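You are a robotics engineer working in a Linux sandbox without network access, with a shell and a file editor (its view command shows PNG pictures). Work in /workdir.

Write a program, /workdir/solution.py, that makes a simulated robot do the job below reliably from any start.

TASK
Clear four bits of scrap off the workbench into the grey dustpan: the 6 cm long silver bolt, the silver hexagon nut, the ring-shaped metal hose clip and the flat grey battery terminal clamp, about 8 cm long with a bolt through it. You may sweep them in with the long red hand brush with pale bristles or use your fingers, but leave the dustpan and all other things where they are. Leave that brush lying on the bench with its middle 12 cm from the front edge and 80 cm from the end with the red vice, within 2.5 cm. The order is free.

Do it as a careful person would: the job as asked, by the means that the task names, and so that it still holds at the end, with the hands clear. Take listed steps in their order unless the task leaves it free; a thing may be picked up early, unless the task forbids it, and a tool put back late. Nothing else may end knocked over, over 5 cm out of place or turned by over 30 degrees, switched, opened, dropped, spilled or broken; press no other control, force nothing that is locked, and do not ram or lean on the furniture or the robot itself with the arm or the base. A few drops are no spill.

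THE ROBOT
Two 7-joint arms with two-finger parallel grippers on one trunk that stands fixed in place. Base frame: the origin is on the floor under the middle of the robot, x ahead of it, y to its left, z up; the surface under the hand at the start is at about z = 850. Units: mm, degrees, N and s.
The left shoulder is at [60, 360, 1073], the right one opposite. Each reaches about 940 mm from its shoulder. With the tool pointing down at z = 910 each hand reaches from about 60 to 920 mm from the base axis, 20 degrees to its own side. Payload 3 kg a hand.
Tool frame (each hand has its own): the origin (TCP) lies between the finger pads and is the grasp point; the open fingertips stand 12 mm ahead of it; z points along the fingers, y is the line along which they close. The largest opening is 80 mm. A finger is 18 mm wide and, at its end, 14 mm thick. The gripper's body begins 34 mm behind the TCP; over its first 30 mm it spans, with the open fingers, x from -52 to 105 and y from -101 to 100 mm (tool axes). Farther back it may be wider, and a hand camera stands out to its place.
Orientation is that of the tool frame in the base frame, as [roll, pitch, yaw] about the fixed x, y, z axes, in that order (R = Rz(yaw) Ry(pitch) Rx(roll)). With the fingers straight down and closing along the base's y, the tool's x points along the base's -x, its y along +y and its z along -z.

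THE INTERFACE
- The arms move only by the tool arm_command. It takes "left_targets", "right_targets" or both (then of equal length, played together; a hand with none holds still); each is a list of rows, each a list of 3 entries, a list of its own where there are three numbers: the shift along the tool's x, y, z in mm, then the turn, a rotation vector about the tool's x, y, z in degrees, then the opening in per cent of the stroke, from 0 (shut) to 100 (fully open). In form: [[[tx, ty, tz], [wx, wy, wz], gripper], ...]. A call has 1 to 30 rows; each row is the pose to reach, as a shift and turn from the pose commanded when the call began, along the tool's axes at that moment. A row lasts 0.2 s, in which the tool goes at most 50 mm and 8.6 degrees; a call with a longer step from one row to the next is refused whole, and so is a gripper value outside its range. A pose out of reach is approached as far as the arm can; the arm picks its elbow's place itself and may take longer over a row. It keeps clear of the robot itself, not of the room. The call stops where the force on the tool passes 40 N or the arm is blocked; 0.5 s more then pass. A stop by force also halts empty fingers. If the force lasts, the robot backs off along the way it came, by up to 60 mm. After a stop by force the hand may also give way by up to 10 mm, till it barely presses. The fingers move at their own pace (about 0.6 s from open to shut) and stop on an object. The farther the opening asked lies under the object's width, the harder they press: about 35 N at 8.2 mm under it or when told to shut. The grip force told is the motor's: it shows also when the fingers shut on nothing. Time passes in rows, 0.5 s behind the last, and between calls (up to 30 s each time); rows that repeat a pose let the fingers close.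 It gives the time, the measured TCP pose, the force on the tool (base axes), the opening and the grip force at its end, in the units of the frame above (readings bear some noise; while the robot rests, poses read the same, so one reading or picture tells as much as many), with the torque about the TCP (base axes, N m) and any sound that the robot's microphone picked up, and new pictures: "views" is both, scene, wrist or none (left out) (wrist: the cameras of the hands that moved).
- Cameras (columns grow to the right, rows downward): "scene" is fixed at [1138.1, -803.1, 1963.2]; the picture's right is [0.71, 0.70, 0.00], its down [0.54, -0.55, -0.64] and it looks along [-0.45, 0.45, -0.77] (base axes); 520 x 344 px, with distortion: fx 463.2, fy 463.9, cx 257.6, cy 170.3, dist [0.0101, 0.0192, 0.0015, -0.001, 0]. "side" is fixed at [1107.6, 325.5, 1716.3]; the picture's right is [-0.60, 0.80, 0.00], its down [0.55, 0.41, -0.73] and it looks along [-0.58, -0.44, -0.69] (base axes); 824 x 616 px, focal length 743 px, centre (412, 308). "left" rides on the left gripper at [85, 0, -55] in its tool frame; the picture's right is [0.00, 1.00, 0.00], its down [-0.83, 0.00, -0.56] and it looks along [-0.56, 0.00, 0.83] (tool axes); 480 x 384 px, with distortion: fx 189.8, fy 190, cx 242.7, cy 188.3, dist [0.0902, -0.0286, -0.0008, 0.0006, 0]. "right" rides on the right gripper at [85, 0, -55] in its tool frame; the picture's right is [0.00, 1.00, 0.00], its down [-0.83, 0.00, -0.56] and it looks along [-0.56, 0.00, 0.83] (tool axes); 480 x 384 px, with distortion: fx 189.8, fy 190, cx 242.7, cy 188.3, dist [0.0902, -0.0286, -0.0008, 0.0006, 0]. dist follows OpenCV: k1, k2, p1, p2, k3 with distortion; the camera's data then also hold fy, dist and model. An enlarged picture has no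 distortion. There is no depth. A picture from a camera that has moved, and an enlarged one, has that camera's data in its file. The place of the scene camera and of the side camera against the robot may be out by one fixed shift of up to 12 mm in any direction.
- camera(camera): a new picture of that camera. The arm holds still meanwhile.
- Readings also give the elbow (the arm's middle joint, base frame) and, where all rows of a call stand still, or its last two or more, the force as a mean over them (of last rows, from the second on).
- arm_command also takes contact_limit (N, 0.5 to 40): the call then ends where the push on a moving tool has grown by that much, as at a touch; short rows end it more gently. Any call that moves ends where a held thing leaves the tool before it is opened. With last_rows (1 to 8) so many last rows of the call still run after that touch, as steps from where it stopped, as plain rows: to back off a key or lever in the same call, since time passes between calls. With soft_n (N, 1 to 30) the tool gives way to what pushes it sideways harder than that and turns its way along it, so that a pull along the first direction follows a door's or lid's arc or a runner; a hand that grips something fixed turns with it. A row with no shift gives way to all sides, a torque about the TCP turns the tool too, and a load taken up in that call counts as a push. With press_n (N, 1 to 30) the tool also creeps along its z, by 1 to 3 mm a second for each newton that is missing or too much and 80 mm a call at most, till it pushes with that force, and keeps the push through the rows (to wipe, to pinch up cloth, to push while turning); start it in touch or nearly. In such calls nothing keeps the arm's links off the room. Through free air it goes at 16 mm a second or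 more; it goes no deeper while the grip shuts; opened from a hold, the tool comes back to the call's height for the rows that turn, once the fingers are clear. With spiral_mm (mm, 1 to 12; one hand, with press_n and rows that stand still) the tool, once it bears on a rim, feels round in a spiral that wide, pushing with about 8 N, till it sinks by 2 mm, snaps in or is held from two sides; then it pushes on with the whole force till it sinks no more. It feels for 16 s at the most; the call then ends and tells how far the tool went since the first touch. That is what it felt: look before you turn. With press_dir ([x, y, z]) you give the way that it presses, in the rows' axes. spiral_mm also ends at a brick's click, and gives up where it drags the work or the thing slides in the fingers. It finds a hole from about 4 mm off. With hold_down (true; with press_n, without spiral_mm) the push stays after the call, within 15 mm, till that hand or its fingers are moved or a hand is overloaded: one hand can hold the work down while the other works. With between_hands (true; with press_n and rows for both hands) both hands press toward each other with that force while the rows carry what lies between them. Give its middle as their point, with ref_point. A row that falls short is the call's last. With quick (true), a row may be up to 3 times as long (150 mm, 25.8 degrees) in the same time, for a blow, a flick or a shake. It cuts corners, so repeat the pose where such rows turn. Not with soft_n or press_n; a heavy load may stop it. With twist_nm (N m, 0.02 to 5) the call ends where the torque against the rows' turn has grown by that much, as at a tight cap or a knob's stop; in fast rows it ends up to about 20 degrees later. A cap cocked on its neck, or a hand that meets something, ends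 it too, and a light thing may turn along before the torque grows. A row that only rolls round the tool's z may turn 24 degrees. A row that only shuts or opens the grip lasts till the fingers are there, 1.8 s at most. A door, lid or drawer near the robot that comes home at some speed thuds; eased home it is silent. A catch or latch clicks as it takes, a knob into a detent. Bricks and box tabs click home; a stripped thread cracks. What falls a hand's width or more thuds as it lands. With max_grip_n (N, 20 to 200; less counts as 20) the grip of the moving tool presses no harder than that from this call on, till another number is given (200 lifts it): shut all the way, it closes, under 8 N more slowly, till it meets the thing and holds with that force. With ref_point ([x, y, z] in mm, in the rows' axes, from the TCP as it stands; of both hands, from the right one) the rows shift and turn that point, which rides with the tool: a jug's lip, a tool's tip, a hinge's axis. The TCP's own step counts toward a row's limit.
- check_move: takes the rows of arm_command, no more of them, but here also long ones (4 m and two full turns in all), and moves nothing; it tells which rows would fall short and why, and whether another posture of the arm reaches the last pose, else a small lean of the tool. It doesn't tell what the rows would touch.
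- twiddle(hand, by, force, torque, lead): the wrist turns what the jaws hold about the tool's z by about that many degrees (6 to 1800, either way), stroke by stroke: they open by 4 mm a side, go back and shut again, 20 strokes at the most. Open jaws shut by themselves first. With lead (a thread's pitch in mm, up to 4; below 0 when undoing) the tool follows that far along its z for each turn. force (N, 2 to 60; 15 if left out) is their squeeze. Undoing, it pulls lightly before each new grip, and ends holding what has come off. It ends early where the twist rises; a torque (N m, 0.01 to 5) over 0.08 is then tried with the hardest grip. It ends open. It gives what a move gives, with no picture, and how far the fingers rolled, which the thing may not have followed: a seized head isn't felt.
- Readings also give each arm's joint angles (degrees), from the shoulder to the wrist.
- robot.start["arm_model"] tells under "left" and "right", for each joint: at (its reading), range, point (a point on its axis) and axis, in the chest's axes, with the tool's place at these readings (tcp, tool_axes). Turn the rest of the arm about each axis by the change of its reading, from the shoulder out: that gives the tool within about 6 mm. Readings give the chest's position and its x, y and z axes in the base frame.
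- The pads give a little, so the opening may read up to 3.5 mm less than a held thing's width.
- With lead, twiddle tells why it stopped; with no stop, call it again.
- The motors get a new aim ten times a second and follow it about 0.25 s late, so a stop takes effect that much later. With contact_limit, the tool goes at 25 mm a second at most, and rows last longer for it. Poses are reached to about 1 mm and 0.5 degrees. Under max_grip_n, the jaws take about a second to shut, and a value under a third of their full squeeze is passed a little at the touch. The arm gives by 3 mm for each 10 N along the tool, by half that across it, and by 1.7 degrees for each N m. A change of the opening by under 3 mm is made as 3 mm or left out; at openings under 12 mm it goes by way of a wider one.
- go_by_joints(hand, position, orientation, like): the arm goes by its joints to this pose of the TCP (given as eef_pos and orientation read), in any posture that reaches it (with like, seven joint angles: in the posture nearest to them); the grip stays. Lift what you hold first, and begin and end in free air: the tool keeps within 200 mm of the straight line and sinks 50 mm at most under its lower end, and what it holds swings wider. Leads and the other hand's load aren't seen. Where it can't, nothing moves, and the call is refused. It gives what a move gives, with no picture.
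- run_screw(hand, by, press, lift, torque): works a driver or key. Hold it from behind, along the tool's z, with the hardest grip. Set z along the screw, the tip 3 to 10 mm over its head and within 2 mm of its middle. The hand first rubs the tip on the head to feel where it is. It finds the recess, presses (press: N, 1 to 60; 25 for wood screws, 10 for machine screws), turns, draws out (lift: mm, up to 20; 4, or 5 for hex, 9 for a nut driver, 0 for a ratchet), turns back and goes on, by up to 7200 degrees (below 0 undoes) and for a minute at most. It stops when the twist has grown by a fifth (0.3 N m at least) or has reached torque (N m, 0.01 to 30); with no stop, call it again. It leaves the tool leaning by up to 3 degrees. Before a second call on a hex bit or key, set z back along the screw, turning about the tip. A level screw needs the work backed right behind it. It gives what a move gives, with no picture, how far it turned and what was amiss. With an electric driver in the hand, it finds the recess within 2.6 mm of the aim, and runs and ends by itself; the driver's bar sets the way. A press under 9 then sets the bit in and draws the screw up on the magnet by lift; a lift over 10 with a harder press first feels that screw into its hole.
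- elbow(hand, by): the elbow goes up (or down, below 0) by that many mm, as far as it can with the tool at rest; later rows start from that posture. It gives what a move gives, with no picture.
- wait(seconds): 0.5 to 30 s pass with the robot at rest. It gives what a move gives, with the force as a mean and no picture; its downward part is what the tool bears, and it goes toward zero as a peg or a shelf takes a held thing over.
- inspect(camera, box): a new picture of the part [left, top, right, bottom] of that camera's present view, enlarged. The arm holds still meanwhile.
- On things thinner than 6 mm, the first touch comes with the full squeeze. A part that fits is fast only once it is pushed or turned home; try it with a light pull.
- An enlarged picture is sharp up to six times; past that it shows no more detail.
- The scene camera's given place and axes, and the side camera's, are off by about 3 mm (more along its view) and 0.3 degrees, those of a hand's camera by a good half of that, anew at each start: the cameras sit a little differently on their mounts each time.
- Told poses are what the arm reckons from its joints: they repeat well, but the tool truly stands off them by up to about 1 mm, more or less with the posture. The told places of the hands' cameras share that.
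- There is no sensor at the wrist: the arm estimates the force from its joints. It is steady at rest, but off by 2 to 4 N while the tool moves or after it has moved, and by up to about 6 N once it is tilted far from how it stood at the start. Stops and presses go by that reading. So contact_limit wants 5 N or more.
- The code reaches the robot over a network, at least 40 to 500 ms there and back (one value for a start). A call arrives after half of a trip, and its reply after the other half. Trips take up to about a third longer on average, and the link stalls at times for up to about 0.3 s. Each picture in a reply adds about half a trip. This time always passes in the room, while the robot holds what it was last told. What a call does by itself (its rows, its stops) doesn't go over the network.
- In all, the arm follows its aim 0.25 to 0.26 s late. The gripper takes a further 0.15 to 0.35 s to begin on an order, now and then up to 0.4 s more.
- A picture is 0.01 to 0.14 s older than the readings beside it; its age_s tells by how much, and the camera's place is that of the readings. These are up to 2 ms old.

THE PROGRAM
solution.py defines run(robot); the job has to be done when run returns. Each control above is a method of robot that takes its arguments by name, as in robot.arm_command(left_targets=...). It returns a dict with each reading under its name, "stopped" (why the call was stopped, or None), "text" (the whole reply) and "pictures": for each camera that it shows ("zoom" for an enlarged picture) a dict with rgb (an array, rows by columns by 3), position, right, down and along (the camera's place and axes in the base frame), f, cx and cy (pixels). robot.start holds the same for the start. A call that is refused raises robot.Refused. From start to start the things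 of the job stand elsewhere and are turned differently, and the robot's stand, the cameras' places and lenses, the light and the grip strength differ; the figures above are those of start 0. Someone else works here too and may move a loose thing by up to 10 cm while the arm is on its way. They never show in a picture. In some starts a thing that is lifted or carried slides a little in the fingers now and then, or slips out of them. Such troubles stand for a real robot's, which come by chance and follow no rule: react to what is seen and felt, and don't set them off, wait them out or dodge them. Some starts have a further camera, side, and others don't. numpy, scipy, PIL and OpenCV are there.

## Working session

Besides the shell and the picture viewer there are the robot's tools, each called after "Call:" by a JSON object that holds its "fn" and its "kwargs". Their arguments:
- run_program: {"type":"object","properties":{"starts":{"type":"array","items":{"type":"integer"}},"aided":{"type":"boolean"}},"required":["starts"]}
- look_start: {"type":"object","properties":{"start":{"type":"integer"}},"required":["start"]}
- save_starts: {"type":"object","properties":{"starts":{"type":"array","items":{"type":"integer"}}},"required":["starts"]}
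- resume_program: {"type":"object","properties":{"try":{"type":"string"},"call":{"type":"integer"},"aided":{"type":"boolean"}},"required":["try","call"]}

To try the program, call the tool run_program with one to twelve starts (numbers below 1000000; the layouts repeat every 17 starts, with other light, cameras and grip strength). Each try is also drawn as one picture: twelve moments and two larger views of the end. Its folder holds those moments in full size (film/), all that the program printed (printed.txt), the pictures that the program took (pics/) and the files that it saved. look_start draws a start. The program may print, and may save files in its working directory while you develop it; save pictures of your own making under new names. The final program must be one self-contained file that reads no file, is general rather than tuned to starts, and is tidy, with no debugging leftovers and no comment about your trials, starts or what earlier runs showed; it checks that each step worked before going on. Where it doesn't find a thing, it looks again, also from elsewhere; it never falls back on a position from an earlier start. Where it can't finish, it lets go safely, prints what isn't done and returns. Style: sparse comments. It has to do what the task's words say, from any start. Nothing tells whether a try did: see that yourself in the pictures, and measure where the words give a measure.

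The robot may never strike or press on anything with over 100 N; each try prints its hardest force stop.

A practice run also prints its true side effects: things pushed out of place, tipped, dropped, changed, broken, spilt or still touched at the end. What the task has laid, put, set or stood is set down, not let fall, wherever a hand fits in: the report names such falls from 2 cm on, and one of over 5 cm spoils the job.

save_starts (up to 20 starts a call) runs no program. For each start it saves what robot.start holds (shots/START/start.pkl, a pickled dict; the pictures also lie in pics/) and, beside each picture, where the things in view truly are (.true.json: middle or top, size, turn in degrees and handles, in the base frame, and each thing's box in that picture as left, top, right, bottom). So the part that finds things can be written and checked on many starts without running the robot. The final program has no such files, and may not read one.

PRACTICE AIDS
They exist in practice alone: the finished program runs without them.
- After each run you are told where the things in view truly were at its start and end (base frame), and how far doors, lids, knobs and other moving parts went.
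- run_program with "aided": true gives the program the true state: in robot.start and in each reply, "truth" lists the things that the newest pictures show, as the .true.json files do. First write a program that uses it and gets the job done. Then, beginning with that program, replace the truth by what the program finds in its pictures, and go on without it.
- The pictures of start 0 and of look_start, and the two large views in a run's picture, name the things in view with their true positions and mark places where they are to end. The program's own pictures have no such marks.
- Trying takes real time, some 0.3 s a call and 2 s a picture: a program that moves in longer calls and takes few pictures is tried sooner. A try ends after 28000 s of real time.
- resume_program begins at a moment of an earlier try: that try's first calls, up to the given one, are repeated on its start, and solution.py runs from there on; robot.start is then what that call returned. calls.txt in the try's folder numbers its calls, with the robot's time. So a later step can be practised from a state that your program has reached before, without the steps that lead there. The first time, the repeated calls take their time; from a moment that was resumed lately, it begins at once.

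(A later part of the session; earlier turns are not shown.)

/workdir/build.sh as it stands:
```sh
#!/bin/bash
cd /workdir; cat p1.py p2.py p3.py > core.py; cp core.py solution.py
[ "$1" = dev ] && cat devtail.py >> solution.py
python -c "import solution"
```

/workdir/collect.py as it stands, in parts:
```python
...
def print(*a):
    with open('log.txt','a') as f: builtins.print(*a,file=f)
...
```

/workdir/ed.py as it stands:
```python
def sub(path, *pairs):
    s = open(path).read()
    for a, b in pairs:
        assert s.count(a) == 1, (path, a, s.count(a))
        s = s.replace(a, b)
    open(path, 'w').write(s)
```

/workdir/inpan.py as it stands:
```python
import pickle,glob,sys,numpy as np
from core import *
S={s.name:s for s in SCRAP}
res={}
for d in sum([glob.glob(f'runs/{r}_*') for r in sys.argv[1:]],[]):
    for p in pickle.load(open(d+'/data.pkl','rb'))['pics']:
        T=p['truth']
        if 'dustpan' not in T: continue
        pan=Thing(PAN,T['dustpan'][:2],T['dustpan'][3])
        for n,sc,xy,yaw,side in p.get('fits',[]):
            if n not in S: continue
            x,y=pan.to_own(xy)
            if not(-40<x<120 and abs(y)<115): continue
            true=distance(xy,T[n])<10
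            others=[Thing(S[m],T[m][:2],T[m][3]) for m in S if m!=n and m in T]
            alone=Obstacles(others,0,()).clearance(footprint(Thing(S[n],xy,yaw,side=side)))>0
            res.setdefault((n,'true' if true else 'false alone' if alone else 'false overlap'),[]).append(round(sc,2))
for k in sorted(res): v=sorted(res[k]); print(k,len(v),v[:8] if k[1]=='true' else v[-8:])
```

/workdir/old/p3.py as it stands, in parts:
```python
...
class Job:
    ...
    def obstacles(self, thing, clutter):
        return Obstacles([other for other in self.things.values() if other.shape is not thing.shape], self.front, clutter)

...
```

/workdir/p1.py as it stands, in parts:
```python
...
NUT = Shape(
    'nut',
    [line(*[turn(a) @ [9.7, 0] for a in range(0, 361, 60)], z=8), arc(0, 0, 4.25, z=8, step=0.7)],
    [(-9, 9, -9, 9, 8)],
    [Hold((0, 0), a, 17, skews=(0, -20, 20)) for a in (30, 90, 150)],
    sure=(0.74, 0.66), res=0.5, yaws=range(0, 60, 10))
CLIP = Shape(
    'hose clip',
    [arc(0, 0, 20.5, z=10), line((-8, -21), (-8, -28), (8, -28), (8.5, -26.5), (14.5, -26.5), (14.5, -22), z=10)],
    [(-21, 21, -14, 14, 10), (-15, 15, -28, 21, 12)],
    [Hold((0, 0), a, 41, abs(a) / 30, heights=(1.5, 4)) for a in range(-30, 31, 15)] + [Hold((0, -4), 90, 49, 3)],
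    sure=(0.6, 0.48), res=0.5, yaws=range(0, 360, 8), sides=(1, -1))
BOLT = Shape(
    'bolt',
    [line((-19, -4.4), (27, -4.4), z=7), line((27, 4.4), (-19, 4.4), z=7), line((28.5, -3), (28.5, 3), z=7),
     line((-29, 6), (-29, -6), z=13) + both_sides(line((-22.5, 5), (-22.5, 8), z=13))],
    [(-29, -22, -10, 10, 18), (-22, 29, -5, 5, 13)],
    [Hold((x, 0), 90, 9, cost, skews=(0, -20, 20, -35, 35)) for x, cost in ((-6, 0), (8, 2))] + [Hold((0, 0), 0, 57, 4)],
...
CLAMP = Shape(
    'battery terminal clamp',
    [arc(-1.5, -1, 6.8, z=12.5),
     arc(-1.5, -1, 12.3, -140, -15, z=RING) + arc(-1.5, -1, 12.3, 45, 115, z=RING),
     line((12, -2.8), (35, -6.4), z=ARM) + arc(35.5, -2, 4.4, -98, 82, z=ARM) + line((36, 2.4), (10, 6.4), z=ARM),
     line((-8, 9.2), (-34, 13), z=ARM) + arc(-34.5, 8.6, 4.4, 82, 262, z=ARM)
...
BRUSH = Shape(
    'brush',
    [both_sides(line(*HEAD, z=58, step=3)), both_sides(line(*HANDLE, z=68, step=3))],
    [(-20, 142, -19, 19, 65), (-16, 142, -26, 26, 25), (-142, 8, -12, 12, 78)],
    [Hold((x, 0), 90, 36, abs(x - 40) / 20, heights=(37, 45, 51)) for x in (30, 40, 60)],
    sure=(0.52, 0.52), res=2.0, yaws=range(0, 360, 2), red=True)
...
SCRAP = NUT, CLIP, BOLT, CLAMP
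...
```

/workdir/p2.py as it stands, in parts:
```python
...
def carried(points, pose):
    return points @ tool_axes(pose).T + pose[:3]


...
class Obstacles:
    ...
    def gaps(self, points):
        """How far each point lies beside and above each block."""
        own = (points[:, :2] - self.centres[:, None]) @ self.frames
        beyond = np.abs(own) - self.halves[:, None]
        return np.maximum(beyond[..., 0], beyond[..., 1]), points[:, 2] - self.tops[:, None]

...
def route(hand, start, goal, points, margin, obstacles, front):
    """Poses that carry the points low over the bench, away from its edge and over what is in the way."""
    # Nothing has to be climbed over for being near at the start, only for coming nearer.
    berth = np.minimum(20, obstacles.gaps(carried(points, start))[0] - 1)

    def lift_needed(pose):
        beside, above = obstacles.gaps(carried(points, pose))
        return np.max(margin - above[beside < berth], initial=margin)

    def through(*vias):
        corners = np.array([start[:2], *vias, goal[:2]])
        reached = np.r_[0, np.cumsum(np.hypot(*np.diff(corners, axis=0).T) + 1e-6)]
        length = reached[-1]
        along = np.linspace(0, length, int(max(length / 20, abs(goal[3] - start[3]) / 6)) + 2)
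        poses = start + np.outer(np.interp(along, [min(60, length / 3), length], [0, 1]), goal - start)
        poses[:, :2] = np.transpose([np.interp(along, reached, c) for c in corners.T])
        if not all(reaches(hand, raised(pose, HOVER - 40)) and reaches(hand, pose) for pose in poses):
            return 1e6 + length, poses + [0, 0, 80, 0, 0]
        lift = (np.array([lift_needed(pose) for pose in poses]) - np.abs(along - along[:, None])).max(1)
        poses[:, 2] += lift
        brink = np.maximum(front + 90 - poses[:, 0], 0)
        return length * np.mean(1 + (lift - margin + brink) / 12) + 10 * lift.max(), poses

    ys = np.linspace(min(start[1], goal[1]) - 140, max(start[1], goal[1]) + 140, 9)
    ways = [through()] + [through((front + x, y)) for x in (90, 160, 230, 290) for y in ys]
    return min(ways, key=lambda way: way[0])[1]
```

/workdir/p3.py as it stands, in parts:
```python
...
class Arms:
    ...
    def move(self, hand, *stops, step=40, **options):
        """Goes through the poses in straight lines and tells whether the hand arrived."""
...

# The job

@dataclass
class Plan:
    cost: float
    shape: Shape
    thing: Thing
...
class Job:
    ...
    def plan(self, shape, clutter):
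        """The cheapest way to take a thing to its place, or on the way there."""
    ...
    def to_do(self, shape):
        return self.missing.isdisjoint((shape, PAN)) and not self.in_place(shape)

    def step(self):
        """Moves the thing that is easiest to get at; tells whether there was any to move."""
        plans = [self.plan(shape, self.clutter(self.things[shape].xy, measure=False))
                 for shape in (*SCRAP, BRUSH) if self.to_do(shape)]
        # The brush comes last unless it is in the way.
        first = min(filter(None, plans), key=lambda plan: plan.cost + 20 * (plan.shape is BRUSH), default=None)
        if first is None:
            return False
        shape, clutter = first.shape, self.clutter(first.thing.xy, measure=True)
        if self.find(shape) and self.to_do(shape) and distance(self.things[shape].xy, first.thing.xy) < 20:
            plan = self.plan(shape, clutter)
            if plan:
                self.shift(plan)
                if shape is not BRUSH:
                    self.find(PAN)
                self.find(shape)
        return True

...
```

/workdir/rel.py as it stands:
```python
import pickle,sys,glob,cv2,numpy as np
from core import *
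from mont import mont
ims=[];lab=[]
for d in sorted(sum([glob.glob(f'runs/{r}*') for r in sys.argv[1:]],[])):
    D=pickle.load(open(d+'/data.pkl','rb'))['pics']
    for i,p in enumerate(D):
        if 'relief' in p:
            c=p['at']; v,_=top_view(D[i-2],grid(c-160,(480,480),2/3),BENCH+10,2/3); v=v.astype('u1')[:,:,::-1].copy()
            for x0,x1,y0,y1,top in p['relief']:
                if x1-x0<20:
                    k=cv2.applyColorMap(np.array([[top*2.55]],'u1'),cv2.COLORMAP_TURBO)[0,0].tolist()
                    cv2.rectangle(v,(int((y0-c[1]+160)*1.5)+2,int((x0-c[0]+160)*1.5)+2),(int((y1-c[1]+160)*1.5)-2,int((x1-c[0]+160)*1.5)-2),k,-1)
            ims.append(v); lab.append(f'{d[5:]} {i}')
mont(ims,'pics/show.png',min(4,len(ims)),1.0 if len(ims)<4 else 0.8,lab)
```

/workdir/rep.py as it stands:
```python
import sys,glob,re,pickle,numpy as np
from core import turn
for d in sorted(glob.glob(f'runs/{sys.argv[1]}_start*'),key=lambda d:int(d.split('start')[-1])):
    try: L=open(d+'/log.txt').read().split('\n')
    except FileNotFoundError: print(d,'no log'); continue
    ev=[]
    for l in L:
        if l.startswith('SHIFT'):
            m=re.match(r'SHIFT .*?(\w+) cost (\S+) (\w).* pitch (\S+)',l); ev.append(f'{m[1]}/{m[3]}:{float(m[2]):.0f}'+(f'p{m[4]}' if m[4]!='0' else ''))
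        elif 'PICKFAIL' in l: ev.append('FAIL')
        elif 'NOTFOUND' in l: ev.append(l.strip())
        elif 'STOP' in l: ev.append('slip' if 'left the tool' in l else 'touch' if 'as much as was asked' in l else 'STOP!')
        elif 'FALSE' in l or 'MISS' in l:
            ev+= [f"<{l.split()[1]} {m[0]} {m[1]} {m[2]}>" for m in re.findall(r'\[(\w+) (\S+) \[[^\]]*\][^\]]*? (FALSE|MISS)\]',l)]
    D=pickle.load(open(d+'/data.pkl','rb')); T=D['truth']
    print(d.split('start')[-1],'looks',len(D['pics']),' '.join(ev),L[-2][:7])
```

View /workdir/pics/plan.png

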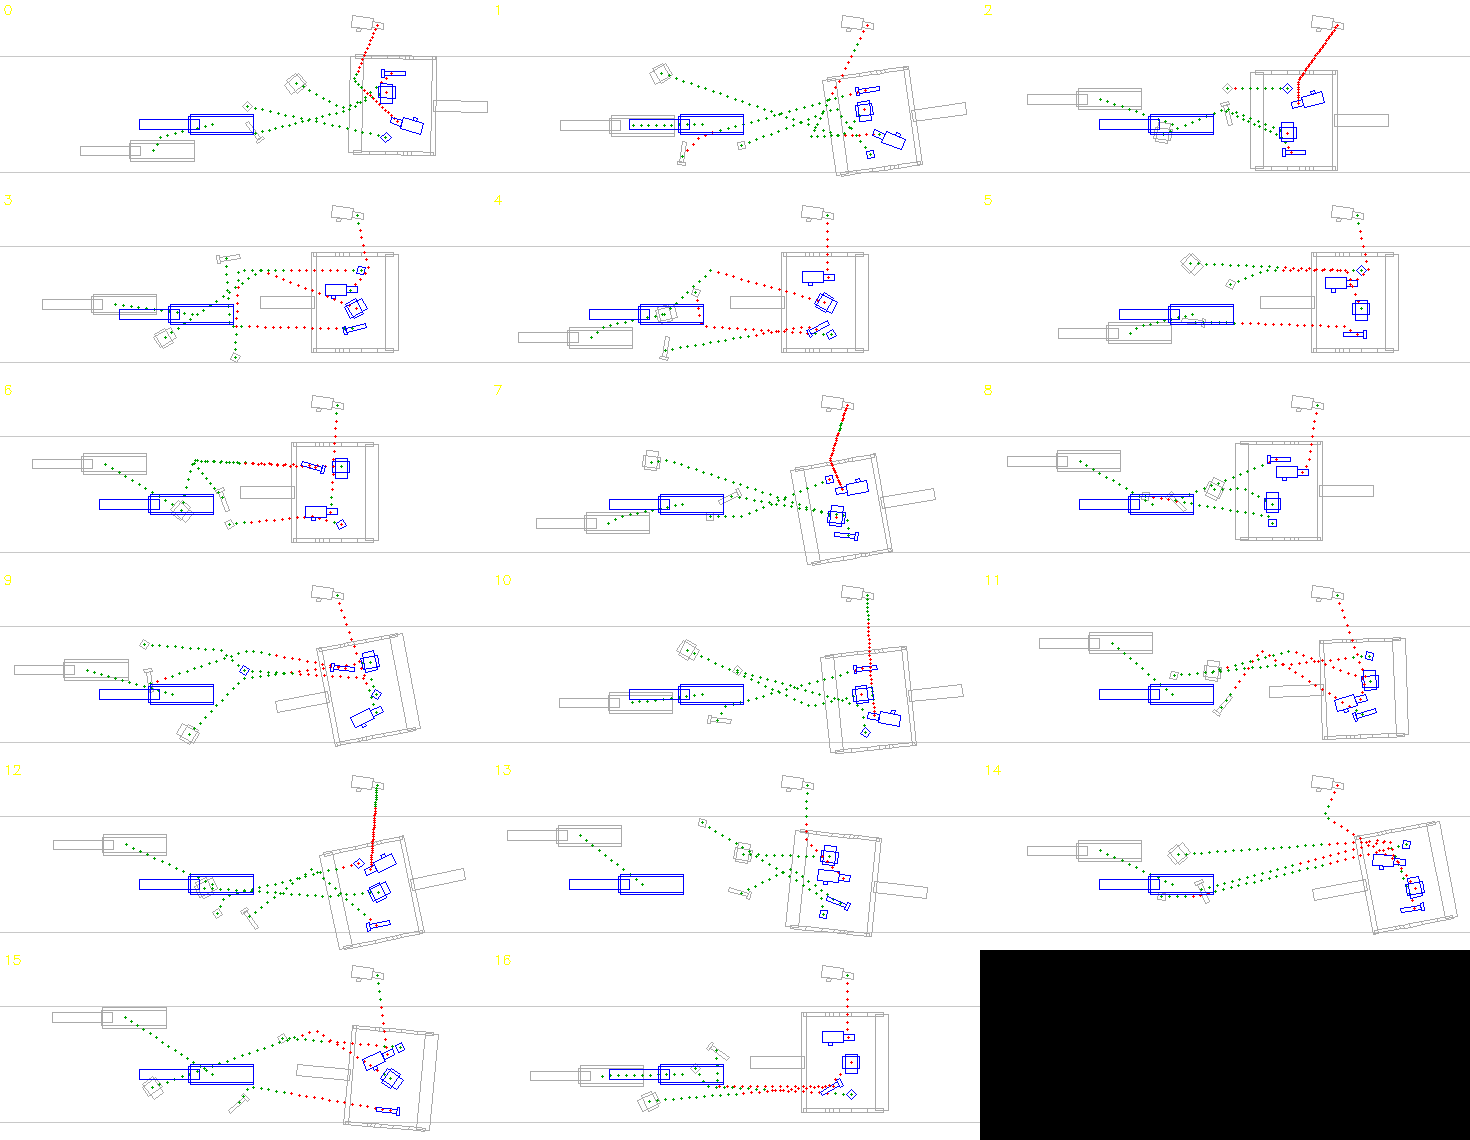

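```bash
cd /workdir && python - <<'E'
from ed import sub
sub('p2.py',
('''    # Nothing has to be climbed over for being near at the start, only for coming nearer.
    berth = np.minimum(20, obstacles.gaps(carried(points, start))[0] - 1)
''','''    # What is near at either end is climbed over only if the way would come nearer still.
    first, last = (obstacles.gaps(carried(points, pose))[0] - 1 for pose in (start, goal))
    berth = np.minimum(first, last.clip(9, 20))
'''))
sub('p3.py',
('''        # The brush comes last unless it is in the way.
        first = min(filter(None, plans), key=lambda plan: plan.cost + 20 * (plan.shape is BRUSH), default=None)
''','''        first = min(filter(None, plans), key=lambda plan: plan.cost + ORDER[plan.shape], default=None)
'''),
('''                 for shape in (*SCRAP, BRUSH) if self.to_do(shape)]''','''                 for shape in ORDER if self.to_do(shape)]'''),
('''# The job

''','''# The job

ORDER = {CLAMP: 0, BOLT: 10, CLIP: 12, NUT: 16, BRUSH: 36}  # big scrap first, unless something is in its way


'''),
('"""Moves the thing that is easiest to get at; tells whether there was any to move."""','"""Moves the next thing and checks where it ended; tells whether there was any to move."""'))
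E
./build.sh dev
```

```text
(no output)
```

Call:
{"fn": "run_program", "kwargs": {"starts": [2,4,5,6,7,10,11,13], "aided": true}}

```text
start 2: the program ran to its end; ended at 388 s after 137 calls; force stops 0; side effects: none; picture: runs/012_start2/film.png
truly, at the start (base frame, mm): bolt middle [557.0, -57.0, 859.0], turned -166.0 degrees; dustpan top [540.0, -250.0, 855.0], turned 90.0 degrees; nut middle [619.0, -58.0, 854.0], turned 46.0 degrees; hose clip middle [510.0, 103.0, 856.0], turned 82.0 degrees; battery terminal clamp middle [782.0, -308.0, 859.0], turned -98.0 degrees; hand brush middle [593.0, 300.0, 889.0], turned -90.0 degrees; workbench top top [930.0, -70.0, 850.0], turned -90.0 degrees; small washer middle [724.0, 260.0, 853.0], turned -90.0 degrees; cover bolt middle [720.0, 136.0, 884.0], turned -90.0 degrees; purple battery pack release button middle [823.0, 316.0, 895.0], slid to -0.0 (shut 0.0, open 3.0); black card end middle [765.0, 268.0, 853.0], turned to 0.0 degrees (shut 0.0, open 150.0); cover bolt middle [809.0, 225.0, 884.0], turned -90.0 degrees; dustpan middle [540.0, -288.0, 882.0], turned 90.0 degrees; flattened wiper sleeve middle [831.0, 266.0, 853.0], turned -90.0 degrees; purple battery pack middle [869.0, 306.0, 878.0], turned -102.0 degrees; parts scale tare button middle [739.0, 520.0, 869.0], slid to -0.0 (shut 0.0, open 2.0)
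truly, at the end (base frame, mm): bolt middle [609.0, -207.0, 862.0], turned -102.0 degrees; dustpan top [540.0, -250.0, 855.0], turned 90.0 degrees; nut middle [459.0, -209.0, 858.0], turned 60.0 degrees; hose clip middle [561.0, -210.0, 860.0], turned 91.0 degrees; battery terminal clamp middle [475.0, -259.0, 860.0], turned 72.0 degrees; hand brush middle [527.0, 121.0, 889.0], turned -90.0 degrees; vice jaw middle [420.0, 810.0, 920.0], slid to 0.0 (shut 0.0, open 80.0); terminal clamp bolt middle [472.0, -280.0, 861.0], turned to -0.0 degrees (shut 0.0, open 720.0); spare purple pack release button middle [753.0, -552.0, 892.0], slid to -0.0 (shut 0.0, open 3.0); parts scale tare button middle [739.0, 520.0, 869.0], slid to -0.0 (shut 0.0, open 2.0)
truly, parts that move: purple battery pack release button slides from 0 (shut) to 3 (open) mm: -0 at the start, -0 to -0 on the way, -0 at the end; black card end turns from 0 (shut) to 150 (open) degrees: 0 at the start, 0 to 0 on the way, 0 at the end; parts scale tare button slides from 0 (shut) to 2 (open) mm: -0 at the start, -0 to -0 on the way, -0 at the end; vice jaw slides from 0 (shut) to 80 (open) mm: 0 at the start, 0 to 0 on the way, 0 at the end; spare purple pack release button slides from 0 (shut) to 3 (open) mm: -0 at the start, -0 to -0 on the way, -0 at the end; vice screw bar turns from 0 (shut) to 200 (open) degrees: 0 at the start, 0 to 0 on the way, 0 at the end; round cream release button slides from 0 (shut) to 4 (open) mm: -0 at the start, -0 to -0 on the way, -0 at the end; terminal clamp bolt turns from 0 (shut) to 720 (open) degrees: -0 at the start, -0 to -0 on the way, -0 at the end
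Done: the scrap is in the dustpan and the brush is at its place.

start 4: the program ran to its end; ended at 390 s after 145 calls; force stops 0; side effects: none; picture: runs/012_start4/film.png
truly, at the start (base frame, mm): bolt middle [446.0, 122.0, 859.0], turned -10.0 degrees; dustpan top [560.0, -250.0, 855.0], turned -90.0 degrees; nut middle [584.0, 47.0, 854.0], turned 158.0 degrees; hose clip middle [532.0, 120.0, 856.0], turned 13.0 degrees; battery terminal clamp middle [782.0, -258.0, 859.0], turned -98.0 degrees; hand brush middle [472.0, 347.0, 889.0], turned -90.0 degrees; workbench top top [930.0, -20.0, 850.0], turned -90.0 degrees; cover bolt middle [720.0, 186.0, 884.0], turned -90.0 degrees; small washer middle [724.0, 310.0, 853.0], turned -90.0 degrees; dustpan middle [560.0, -212.0, 882.0], turned -90.0 degrees; cover bolt middle [809.0, 275.0, 884.0], turned -90.0 degrees; black card end middle [765.0, 318.0, 853.0], turned to 0.0 degrees (shut 0.0, open 150.0); plastic tag middle [730.0, 115.0, 851.0], turned -90.0 degrees; cover bolt middle [753.0, 66.0, 884.0], turned -90.0 degrees; purple battery pack release button middle [823.0, 366.0, 895.0], slid to -0.0 (shut 0.0, open 3.0); plastic tag middle [731.0, -119.0, 851.0], turned -90.0 degrees
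truly, at the end (base frame, mm): bolt middle [558.0, -273.0, 863.0], turned 60.0 degrees; dustpan top [560.0, -250.0, 855.0], turned -90.0 degrees; nut middle [624.0, -240.0, 858.0], turned -180.0 degrees; hose clip middle [627.0, -291.0, 860.0], turned 92.0 degrees; battery terminal clamp middle [497.0, -260.0, 860.0], turned -77.0 degrees; hand brush middle [529.0, 171.0, 889.0], turned -90.0 degrees; workbench top top [930.0, -20.0, 850.0], turned -90.0 degrees; spare purple pack release button middle [753.0, -502.0, 892.0], slid to -0.0 (shut 0.0, open 3.0); parts scale tare button middle [739.0, 570.0, 869.0], slid to -0.0 (shut 0.0, open 2.0)
truly, parts that move: black card end turns from 0 (shut) to 150 (open) degrees: 0 at the start, 0 to 0 on the way, 0 at the end; purple battery pack release button slides from 0 (shut) to 3 (open) mm: -0 at the start, -0 to -0 on the way, -0 at the end; parts scale tare button slides from 0 (shut) to 2 (open) mm: -0 at the start, -0 to -0 on the way, -0 at the end; vice jaw slides from 0 (shut) to 80 (open) mm: 0 at the start, 0 to 0 on the way, 0 at the end; vice screw bar turns from 0 (shut) to 200 (open) degrees: 0 at the start, 0 to 0 on the way, 0 at the end; spare purple pack release button slides from 0 (shut) to 3 (open) mm: -0 at the start, -0 to -0 on the way, -0 at the end; round cream release button slides from 0 (shut) to 4 (open) mm: -0 at the start, -0 to -0 on the way, -0 at the end; terminal clamp bolt turns from 0 (shut) to 720 (open) degrees: -0 at the start, -0 to -0 on the way, -0 at the end
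Done: the scrap is in the dustpan and the brush is at its place.

start 5: the program ran to its end; ended at 408 s after 168 calls; force stops 0; side effects: none; picture: runs/012_start5/film.png
truly, at the start (base frame, mm): bolt middle [512.0, 28.0, 859.0], turned 82.0 degrees; dustpan top [560.0, -350.0, 855.0], turned -90.0 degrees; nut middle [606.0, -66.0, 854.0], turned 148.0 degrees; hose clip middle [655.0, 31.0, 856.0], turned -44.0 degrees; battery terminal clamp middle [782.0, -358.0, 859.0], turned -98.0 degrees; hand brush middle [483.0, 224.0, 889.0], turned -90.0 degrees; dustpan middle [560.0, -312.0, 882.0], turned -90.0 degrees; round cream release button middle [824.0, -336.0, 900.0], slid to -0.0 (shut 0.0, open 4.0); plastic tag middle [731.0, -219.0, 851.0], turned -90.0 degrees; terminal clamp bolt middle [781.0, -338.0, 861.0], turned to -0.0 degrees (shut 0.0, open 720.0); red box flap middle [777.0, -340.0, 851.0], turned -90.0 degrees; cover bolt middle [720.0, 86.0, 884.0], turned -90.0 degrees; pressure plate middle [836.0, -161.0, 894.0], turned -90.0 degrees; small washer middle [724.0, 210.0, 853.0], turned -90.0 degrees; dusty battery pack middle [875.0, -326.0, 884.0], turned -85.0 degrees; spare purple pack release button middle [753.0, -602.0, 892.0], slid to -0.0 (shut 0.0, open 3.0)
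truly, at the end (base frame, mm): bolt middle [639.0, -379.0, 863.0], turned 89.0 degrees; dustpan top [560.0, -350.0, 855.0], turned -90.0 degrees; nut middle [607.0, -394.0, 858.0], turned 121.0 degrees; hose clip middle [555.0, -393.0, 860.0], turned -89.0 degrees; battery terminal clamp middle [496.0, -361.0, 860.0], turned -77.0 degrees; hand brush middle [528.0, 68.0, 889.0], turned -90.0 degrees; vice jaw middle [420.0, 760.0, 920.0], slid to 0.0 (shut 0.0, open 80.0); terminal clamp bolt middle [487.0, -343.0, 862.0], turned to -0.0 degrees (shut 0.0, open 720.0); dustpan middle [560.0, -312.0, 882.0], turned -90.0 degrees; vice screw bar middle [345.0, 760.0, 896.0], turned to 0.0 degrees (shut 0.0, open 200.0); spare purple pack release button middle [753.0, -602.0, 892.0], slid to -0.0 (shut 0.0, open 3.0); parts scale tare button middle [739.0, 470.0, 869.0], slid to -0.0 (shut 0.0, open 2.0)
truly, parts that move: round cream release button slides from 0 (shut) to 4 (open) mm: -0 at the start, -0 to -0 on the way, -0 at the end; terminal clamp bolt turns from 0 (shut) to 720 (open) degrees: -0 at the start, -0 to -0 on the way, -0 at the end; spare purple pack release button slides from 0 (shut) to 3 (open) mm: -0 at the start, -0 to -0 on the way, -0 at the end; vice jaw slides from 0 (shut) to 80 (open) mm: 0 at the start, 0 to 0 on the way, 0 at the end; vice screw bar turns from 0 (shut) to 200 (open) degrees: 0 at the start, 0 to 0 on the way, 0 at the end; parts scale tare button slides from 0 (shut) to 2 (open) mm: -0 at the start, -0 to -0 on the way, -0 at the end; purple battery pack release button slides from 0 (shut) to 3 (open) mm: -0 at the start, -0 to -0 on the way, -0 at the end; black card end turns from 0 (shut) to 150 (open) degrees: 0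 at the start, 0 to 0 on the way, 0 at the end
Done: the scrap is in the dustpan and the brush is at its place.

start 6: the program ran to its end; ended at 335 s after 130 calls; force stops 0; side effects: none; picture: runs/012_start6/film.png
truly, at the start (base frame, mm): bolt middle [491.0, 2.0, 859.0], turned -160.0 degrees; dustpan top [510.0, -250.0, 855.0], turned -90.0 degrees; nut middle [431.0, -12.0, 854.0], turned 32.0 degrees; hose clip middle [462.0, 105.0, 856.0], turned -40.0 degrees; battery terminal clamp middle [732.0, -258.0, 859.0], turned -98.0 degrees; hand brush middle [581.0, 337.0, 889.0], turned -90.0 degrees; workbench top top [880.0, -20.0, 850.0], turned -90.0 degrees; dustpan middle [510.0, -212.0, 882.0], turned -90.0 degrees; round cream release button middle [774.0, -236.0, 900.0], slid to -0.0 (shut 0.0, open 4.0); terminal clamp bolt middle [731.0, -238.0, 861.0], turned to -0.0 degrees (shut 0.0, open 720.0); cover bolt middle [670.0, 186.0, 884.0], turned -90.0 degrees; red box flap middle [727.0, -240.0, 851.0], turned -90.0 degrees; plastic tag middle [681.0, -119.0, 851.0], turned -90.0 degrees; cover bolt middle [759.0, 275.0, 884.0], turned -90.0 degrees; cover bolt middle [703.0, 66.0, 884.0], turned -90.0 degrees; pressure plate middle [786.0, -61.0, 894.0], turned -90.0 degrees
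truly, at the end (base frame, mm): bolt middle [525.0, -243.0, 862.0], turned -106.0 degrees; dustpan top [510.0, -250.0, 855.0], turned -90.0 degrees; nut middle [492.0, -295.0, 858.0], turned 30.0 degrees; hose clip middle [566.0, -294.0, 860.0], turned -90.0 degrees; battery terminal clamp middle [445.0, -261.0, 860.0], turned -78.0 degrees; hand brush middle [481.0, 170.0, 889.0], turned -90.0 degrees; workbench top top [880.0, -20.0, 850.0], turned -90.0 degrees; spare purple pack release button middle [703.0, -502.0, 892.0], slid to -0.0 (shut 0.0, open 3.0); parts scale tare button middle [689.0, 570.0, 869.0], slid to -0.0 (shut 0.0, open 2.0); sponge middle [710.0, -610.0, 866.0]; small washer middle [674.0, 310.0, 853.0], turned -90.0 degrees; spare purple pack middle [750.0, -495.0, 875.0], turned -82.0 degrees; terminal clamp bolt middle [437.0, -243.0, 862.0], turned to -0.0 degrees (shut 0.0, open 720.0)
truly, parts that move: round cream release button slides from 0 (shut) to 4 (open) mm: -0 at the start, -0 to -0 on the way, -0 at the end; terminal clamp bolt turns from 0 (shut) to 720 (open) degrees: -0 at the start, -0 to -0 on the way, -0 at the end; black card end turns from 0 (shut) to 150 (open) degrees: 0 at the start, 0 to 0 on the way, 0 at the end; purple battery pack release button slides from 0 (shut) to 3 (open) mm: -0 at the start, -0 to -0 on the way, -0 at the end; spare purple pack release button slides from 0 (shut) to 3 (open) mm: -0 at the start, -0 to -0 on the way, -0 at the end; parts scale tare button slides from 0 (shut) to 2 (open) mm: -0 at the start, -0 to -0 on the way, -0 at the end; vice jaw slides from 0 (shut) to 80 (open) mm: 0 at the start, 0 to 0 on the way, 0 at the end; black card end turns from 0 (shut) to 150 (open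) degrees: 0 at the start, 0 to 0 on the way, 0 at the end
Done: the scrap is in the dustpan and the brush is at its place.

start 7: the program ran to its end; ended at 336 s after 132 calls; force stops 0; side effects: none; picture: runs/012_start7/film.png
truly, at the start (base frame, mm): bolt middle [548.0, -38.0, 859.0], turned 117.0 degrees; dustpan top [521.0, -344.0, 855.0], turned 100.0 degrees; nut middle [500.0, 11.0, 854.0], turned -90.0 degrees; hose clip middle [640.0, 158.0, 856.0], turned 85.0 degrees; battery terminal clamp middle [782.0, -308.0, 859.0], turned -98.0 degrees; hand brush middle [483.0, 304.0, 889.0], turned -90.0 degrees; workbench top top [930.0, -70.0, 850.0], turned -90.0 degrees; dustpan middle [527.0, -381.0, 882.0], turned 100.0 degrees; cover bolt middle [720.0, 136.0, 884.0], turned -90.0 degrees; small washer middle [724.0, 260.0, 853.0], turned -90.0 degrees; plastic tag middle [731.0, -169.0, 851.0], turned -90.0 degrees; cover bolt middle [809.0, 225.0, 884.0], turned -90.0 degrees; purple battery pack release button middle [823.0, 316.0, 895.0], slid to -0.0 (shut 0.0, open 3.0); black card end middle [765.0, 268.0, 853.0], turned to 0.0 degrees (shut 0.0, open 150.0); terminal clamp bolt middle [781.0, -288.0, 861.0], turned to -0.0 degrees (shut 0.0, open 720.0); flattened wiper sleeve middle [830.0, 266.0, 853.0], turned -90.0 degrees
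truly, at the end (base frame, mm): bolt middle [576.0, -310.0, 863.0], turned 113.0 degrees; dustpan top [521.0, -344.0, 855.0], turned 100.0 degrees; nut middle [519.0, -353.0, 858.0], turned -140.0 degrees; hose clip middle [513.0, -306.0, 860.0], turned 86.0 degrees; battery terminal clamp middle [453.0, -350.0, 860.0], turned 81.0 degrees; hand brush middle [530.0, 121.0, 889.0], turned -91.0 degrees; workbench top top [930.0, -70.0, 850.0], turned -90.0 degrees; terminal clamp bolt middle [454.0, -371.0, 862.0], turned to -0.0 degrees (shut 0.0, open 720.0); dustpan middle [527.0, -381.0, 882.0], turned 100.0 degrees; vice jaw middle [420.0, 810.0, 920.0], slid to 0.0 (shut 0.0, open 80.0); spare purple pack release button middle [753.0, -552.0, 892.0], slid to -0.0 (shut 0.0, open 3.0); parts scale tare button middle [739.0, 520.0, 869.0], slid to -0.0 (shut 0.0, open 2.0); vice screw bar middle [345.0, 810.0, 896.0], turned to 0.0 degrees (shut 0.0, open 200.0)
truly, parts that move: purple battery pack release button slides from 0 (shut) to 3 (open) mm: -0 at the start, -0 to -0 on the way, -0 at the end; black card end turns from 0 (shut) to 150 (open) degrees: 0 at the start, 0 to 0 on the way, 0 at the end; terminal clamp bolt turns from 0 (shut) to 720 (open) degrees: -0 at the start, -0 to -0 on the way, -0 at the end; vice jaw slides from 0 (shut) to 80 (open) mm: 0 at the start, 0 to 0 on the way, 0 at the end; parts scale tare button slides from 0 (shut) to 2 (open) mm: -0 at the start, -0 to -0 on the way, -0 at the end; vice screw bar turns from 0 (shut) to 200 (open) degrees: 0 at the start, 0 to 0 on the way, 0 at the end; spare purple pack release button slides from 0 (shut) to 3 (open) mm: -0 at the start, -0 to -0 on the way, -0 at the end; round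 cream release button slides from 0 (shut) to 4 (open) mm: -0 at the start, -0 to -0 on the way, -0 at the end
Done: the scrap is in the dustpan and the brush is at its place.

start 10: the program ran to its end; ended at 379 s after 155 calls; force stops 0; side effects: none; picture: runs/012_start10/film.png
truly, at the start (base frame, mm): bolt middle [465.0, -13.0, 859.0], turned -97.0 degrees; dustpan top [518.0, -411.0, 855.0], turned 96.0 degrees; nut middle [589.0, -58.0, 854.0], turned 141.0 degrees; hose clip middle [639.0, 65.0, 856.0], turned -31.0 degrees; battery terminal clamp middle [782.0, -358.0, 859.0], turned -98.0 degrees; hand brush middle [509.0, 246.0, 889.0], turned -90.0 degrees; dustpan middle [522.0, -449.0, 882.0], turned 96.0 degrees; cover bolt middle [720.0, 86.0, 884.0], turned -90.0 degrees; small washer middle [724.0, 210.0, 853.0], turned -90.0 degrees; cover bolt middle [809.0, 175.0, 884.0], turned -90.0 degrees; purple battery pack release button middle [823.0, 266.0, 895.0], slid to -0.0 (shut 0.0, open 3.0); black card end middle [765.0, 218.0, 853.0], turned to 0.0 degrees (shut 0.0, open 150.0); plastic tag middle [731.0, -219.0, 851.0], turned -90.0 degrees; round cream release button middle [824.0, -336.0, 900.0], slid to -0.0 (shut 0.0, open 4.0); terminal clamp bolt middle [781.0, -338.0, 861.0], turned to -0.0 degrees (shut 0.0, open 720.0); flattened wiper sleeve middle [830.0, 216.0, 853.0], turned -90.0 degrees
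truly, at the end (base frame, mm): bolt middle [597.0, -378.0, 863.0], turned -86.0 degrees; dustpan top [518.0, -411.0, 855.0], turned 96.0 degrees; nut middle [562.0, -365.0, 858.0], turned 125.0 degrees; hose clip middle [515.0, -390.0, 860.0], turned -36.0 degrees; battery terminal clamp middle [454.0, -409.0, 860.0], turned 77.0 degrees; hand brush middle [530.0, 68.0, 889.0], turned -90.0 degrees; terminal clamp bolt middle [453.0, -429.0, 862.0], turned to -0.0 degrees (shut 0.0, open 720.0); dustpan middle [522.0, -449.0, 882.0], turned 96.0 degrees; vice jaw middle [420.0, 760.0, 920.0], slid to 0.0 (shut 0.0, open 80.0); vice screw bar middle [345.0, 760.0, 896.0], turned to 0.0 degrees (shut 0.0, open 200.0); spare purple pack release button middle [753.0, -602.0, 892.0], slid to -0.0 (shut 0.0, open 3.0); parts scale tare button middle [739.0, 470.0, 869.0], slid to -0.0 (shut 0.0, open 2.0)
truly, parts that move: purple battery pack release button slides from 0 (shut) to 3 (open) mm: -0 at the start, -0 to -0 on the way, -0 at the end; black card end turns from 0 (shut) to 150 (open) degrees: 0 at the start, 0 to 0 on the way, 0 at the end; round cream release button slides from 0 (shut) to 4 (open) mm: -0 at the start, -0 to -0 on the way, -0 at the end; terminal clamp bolt turns from 0 (shut) to 720 (open) degrees: -0 at the start, -0 to -0 on the way, -0 at the end; vice jaw slides from 0 (shut) to 80 (open) mm: 0 at the start, 0 to 0 on the way, 0 at the end; vice screw bar turns from 0 (shut) to 200 (open) degrees: 0 at the start, 0 to 0 on the way, 0 at the end; parts scale tare button slides from 0 (shut) to 2 (open) mm: -0 at the start, -0 to -0 on the way, -0 at the end; spare purple pack release button slides from 0 (shut) to 3 (open) mm: -0 at the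 start, -0 to -0 on the way, -0 at the end
Done: the scrap is in the dustpan and the brush is at its place.

start 11: the program ran to its end; ended at 371 s after 134 calls; force stops 0; side effects: none; picture: runs/012_start11/film.png
truly, at the start (base frame, mm): bolt middle [453.0, -47.0, 859.0], turned -39.0 degrees; dustpan top [494.0, -373.0, 855.0], turned -88.0 degrees; nut middle [527.0, 76.0, 854.0], turned -102.0 degrees; hose clip middle [540.0, -20.0, 856.0], turned 84.0 degrees; battery terminal clamp middle [732.0, -308.0, 859.0], turned -98.0 degrees; hand brush middle [608.0, 271.0, 889.0], turned -90.0 degrees; workbench top top [880.0, -70.0, 850.0], turned -90.0 degrees; cover bolt middle [670.0, 136.0, 884.0], turned -90.0 degrees; dustpan middle [493.0, -335.0, 882.0], turned -88.0 degrees; small washer middle [674.0, 260.0, 853.0], turned -90.0 degrees; cover bolt middle [759.0, 225.0, 884.0], turned -90.0 degrees; black card end middle [715.0, 268.0, 853.0], turned to 0.0 degrees (shut 0.0, open 150.0); purple battery pack release button middle [773.0, 316.0, 895.0], slid to -0.0 (shut 0.0, open 3.0); plastic tag middle [680.0, 65.0, 851.0], turned -90.0 degrees; cover bolt middle [703.0, 16.0, 884.0], turned -90.0 degrees; flattened wiper sleeve middle [780.0, 266.0, 853.0], turned -90.0 degrees
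truly, at the end (base frame, mm): bolt middle [574.0, -400.0, 863.0], turned 91.0 degrees; dustpan top [495.0, -376.0, 855.0], turned -88.0 degrees; nut middle [526.0, -367.0, 858.0], turned -42.0 degrees; hose clip middle [513.0, -418.0, 860.0], turned 92.0 degrees; battery terminal clamp middle [431.0, -390.0, 860.0], turned -75.0 degrees; hand brush middle [478.0, 119.0, 889.0], turned -90.0 degrees; workbench top top [880.0, -70.0, 850.0], turned -90.0 degrees; terminal clamp bolt middle [422.0, -372.0, 862.0], turned to -0.0 degrees (shut 0.0, open 720.0); dustpan middle [493.0, -338.0, 882.0], turned -88.0 degrees; spare purple pack release button middle [703.0, -552.0, 892.0], slid to -0.0 (shut 0.0, open 3.0); parts scale tare button middle [689.0, 520.0, 869.0], slid to -0.0 (shut 0.0, open 2.0); vice jaw middle [370.0, 810.0, 920.0], slid to 0.0 (shut 0.0, open 80.0); sponge middle [710.0, -660.0, 866.0]; spare purple pack middle [750.0, -545.0, 875.0], turned -82.0 degrees
truly, parts that move: black card end turns from 0 (shut) to 150 (open) degrees: 0 at the start, 0 to 0 on the way, 0 at the end; purple battery pack release button slides from 0 (shut) to 3 (open) mm: -0 at the start, -0 to -0 on the way, -0 at the end; parts scale tare button slides from 0 (shut) to 2 (open) mm: -0 at the start, -0 to -0 on the way, -0 at the end; vice jaw slides from 0 (shut) to 80 (open) mm: 0 at the start, 0 to 0 on the way, 0 at the end; spare purple pack release button slides from 0 (shut) to 3 (open) mm: -0 at the start, -0 to -0 on the way, -0 at the end; vice screw bar turns from 0 (shut) to 200 (open) degrees: 0 at the start, 0 to 0 on the way, 0 at the end; round cream release button slides from 0 (shut) to 4 (open) mm: -0 at the start, -0 to -0 on the way, -0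 at the end; terminal clamp bolt turns from 0 (shut) to 720 (open) degrees: -0 at the start, -0 to -0 on the way, -0 at the end
Done: the scrap is in the dustpan and the brush is at its place.

start 13: the program ran to its end; ended at 412 s after 148 calls; force stops 0; side effects: none; picture: runs/012_start13/film.png
truly, at the start (base frame, mm): bolt middle [510.0, -63.0, 859.0], turned 73.0 degrees; dustpan top [531.0, -323.0, 855.0], turned 84.0 degrees; nut middle [684.0, 30.0, 854.0], turned -11.0 degrees; hose clip middle [609.0, -72.0, 856.0], turned 82.0 degrees; battery terminal clamp middle [782.0, -208.0, 859.0], turned -98.0 degrees; hand brush middle [652.0, 375.0, 889.0], turned -90.0 degrees; workbench top top [930.0, 30.0, 850.0], turned -90.0 degrees; cover bolt middle [720.0, 236.0, 884.0], turned -90.0 degrees; cover bolt middle [753.0, 116.0, 884.0], turned -90.0 degrees; plastic tag middle [730.0, 165.0, 851.0], turned -90.0 degrees; dustpan middle [527.0, -361.0, 882.0], turned 84.0 degrees; cover bolt middle [809.0, 325.0, 884.0], turned -90.0 degrees; flywheel middle [841.0, 204.0, 875.0], turned -90.0 degrees; small washer middle [724.0, 360.0, 853.0], turned -90.0 degrees; black card end middle [765.0, 368.0, 853.0], turned to 0.0 degrees (shut 0.0, open 150.0); purple battery pack release button middle [823.0, 416.0, 895.0], slid to -0.0 (shut 0.0, open 3.0)
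truly, at the end (base frame, mm): bolt middle [595.0, -305.0, 863.0], turned 97.0 degrees; dustpan top [531.0, -323.0, 855.0], turned 84.0 degrees; nut middle [457.0, -275.0, 858.0], turned -5.0 degrees; hose clip middle [537.0, -284.0, 860.0], turned 85.0 degrees; battery terminal clamp middle [464.0, -328.0, 860.0], turned 66.0 degrees; hand brush middle [529.0, 215.0, 889.0], turned -90.0 degrees; workbench top top [930.0, 30.0, 850.0], turned -90.0 degrees; terminal clamp bolt middle [459.0, -347.0, 861.0], turned to 0.0 degrees (shut 0.0, open 720.0); dustpan middle [527.0, -361.0, 882.0], turned 84.0 degrees; spare purple pack release button middle [753.0, -452.0, 892.0], slid to -0.0 (shut 0.0, open 3.0)
truly, parts that move: black card end turns from 0 (shut) to 150 (open) degrees: 0 at the start, 0 to 0 on the way, 0 at the end; purple battery pack release button slides from 0 (shut) to 3 (open) mm: -0 at the start, -0 to -0 on the way, -0 at the end; parts scale tare button slides from 0 (shut) to 2 (open) mm: -0 at the start, -0 to -0 on the way, -0 at the end; vice jaw slides from 0 (shut) to 80 (open) mm: 0 at the start, 0 to 0 on the way, 0 at the end; spare purple pack release button slides from 0 (shut) to 3 (open) mm: -0 at the start, -0 to -0 on the way, -0 at the end; round cream release button slides from 0 (shut) to 4 (open) mm: -0 at the start, -0 to -0 on the way, -0 at the end; terminal clamp bolt turns from 0 (shut) to 720 (open) degrees: -0 at the start, -0 to -0 on the way, 0 at the end; black card end turns from 0 (shut) to 150 (open) degrees: 0 at the start, 0 to 0 on the way, 0 at the end
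Done: the scrap is in the dustpan and the brush is at its place.
```

```bash
cd /workdir; python rep.py 012 | cut -c1-400; python inpan.py 011 012 | sed 's/np.float64//g; s/[()]//g'; cat > ev_events.py <<'E'
import sys,glob,re
# every truth change that is not a plain carry: slips and moves by someone else
for d in sorted(sum([glob.glob(f'runs/{r}_start*') for r in sys.argv[1:]],[])):
    L=open(d+'/log.txt').read().split('\n'); cur=None
    for i,l in enumerate(L):
        if l.startswith('SHIFT'): cur=l[6:].split(' cost')[0]
        if 'left the tool' in l or 'PICKFAIL' in l or ('TRUTH' in l and (cur is None or cur not in l)):
            ctx=[x for x in L[max(0,i-5):i+1] if 'TRUTH' in x][-1:] if 'TRUTH' not in l else [l]
            print(d[5:],cur,'|','slip '+re.search(r'\[.*?\]',l)[0] if 'left the tool' in l else 'FAIL' if 'FAIL' in l else 'other',*[re.sub(r'\.0|TRUTH| +(?= )','',c) for c in ctx])
E
python ev_events.py 012
```

```text
2 looks 39 clamp/r:9p15 touch bolt/r:4 slip bolt/r:4 slip clip/l:7 nut/r:5 touch brush/l:4 cpu 107
4 looks 40 clamp/r:7p15 bolt/r:9 FAIL clip/r:7 nut/r:8p-15 bolt/r:17p30 touch brush/l:3 cpu 102
5 looks 52 clamp/r:8p15 bolt/r:6 FAIL bolt/r:4 touch nut/r:6 clip/r:11 brush/l:3 cpu 107
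6 looks 37 clamp/r:8p15 clip/r:6 nut/r:7 touch bolt/l:10 brush/l:4 cpu 96.
7 looks 37 clamp/r:9p15 touch bolt/r:5 clip/r:8 nut/r:8 touch brush/l:3 cpu 88.
10 looks 49 clamp/r:9p15 touch bolt/r:4 nut/r:5 clip/r:11 touch brush/l:3 cpu 98.
11 looks 40 clamp/r:7p15 bolt/r:4 clip/r:7 nut/r:8 touch brush/l:6 cpu 85.
13 looks 43 clamp/r:9p15 bolt/r:5 clip/r:7 nut/l:10p-15 slip nut/r:6 brush/l:4 cpu 137
012_start11 hose clip | other   dustpan [493, -335, 850, -88, 913] -> [493, -338, 850, -88, 913] tilt 0
012_start13 nut | slip [635, -56, 879]   nut [684, 29, 863, -11, 872] -> [666, -9, 850, -11, 858] tilt 0
012_start2 bolt | slip [563, -58, 880]   bolt [557, -59, 850, -167, 867] -> [559, -68, 845, -167, 872] tilt 60
012_start2 bolt | slip [617, -216, 884]   bolt [559, -69, 862, -168, 888] -> [609, -207, 849, -102, 876] tilt 60
012_start4 bolt | FAIL   bolt [446, 122, 850, -10, 867] -> [470, 190, 850, 4, 867] tilt 0
012_start5 bolt | FAIL   bolt [512, 28, 850, 82, 867] -> [548, -25, 850, 71, 867] tilt 0
012_start6 nut | other   bolt [491, 2, 850, -160, 867] -> [445, 50, 850, -159, 867] tilt 0Traceback (most recent call last):
  File "/workdir/inpan.py", line 16, in <module>
    alone=Obstacles(others,0,()).clearance(footprint(Thing(S[n],xy,yaw,side=side)))>0
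          ~~~~~~~~~^^^^^^^^^^^^^
TypeError: Obstacles.__init__() takes 3 positional arguments but 4 were given
```

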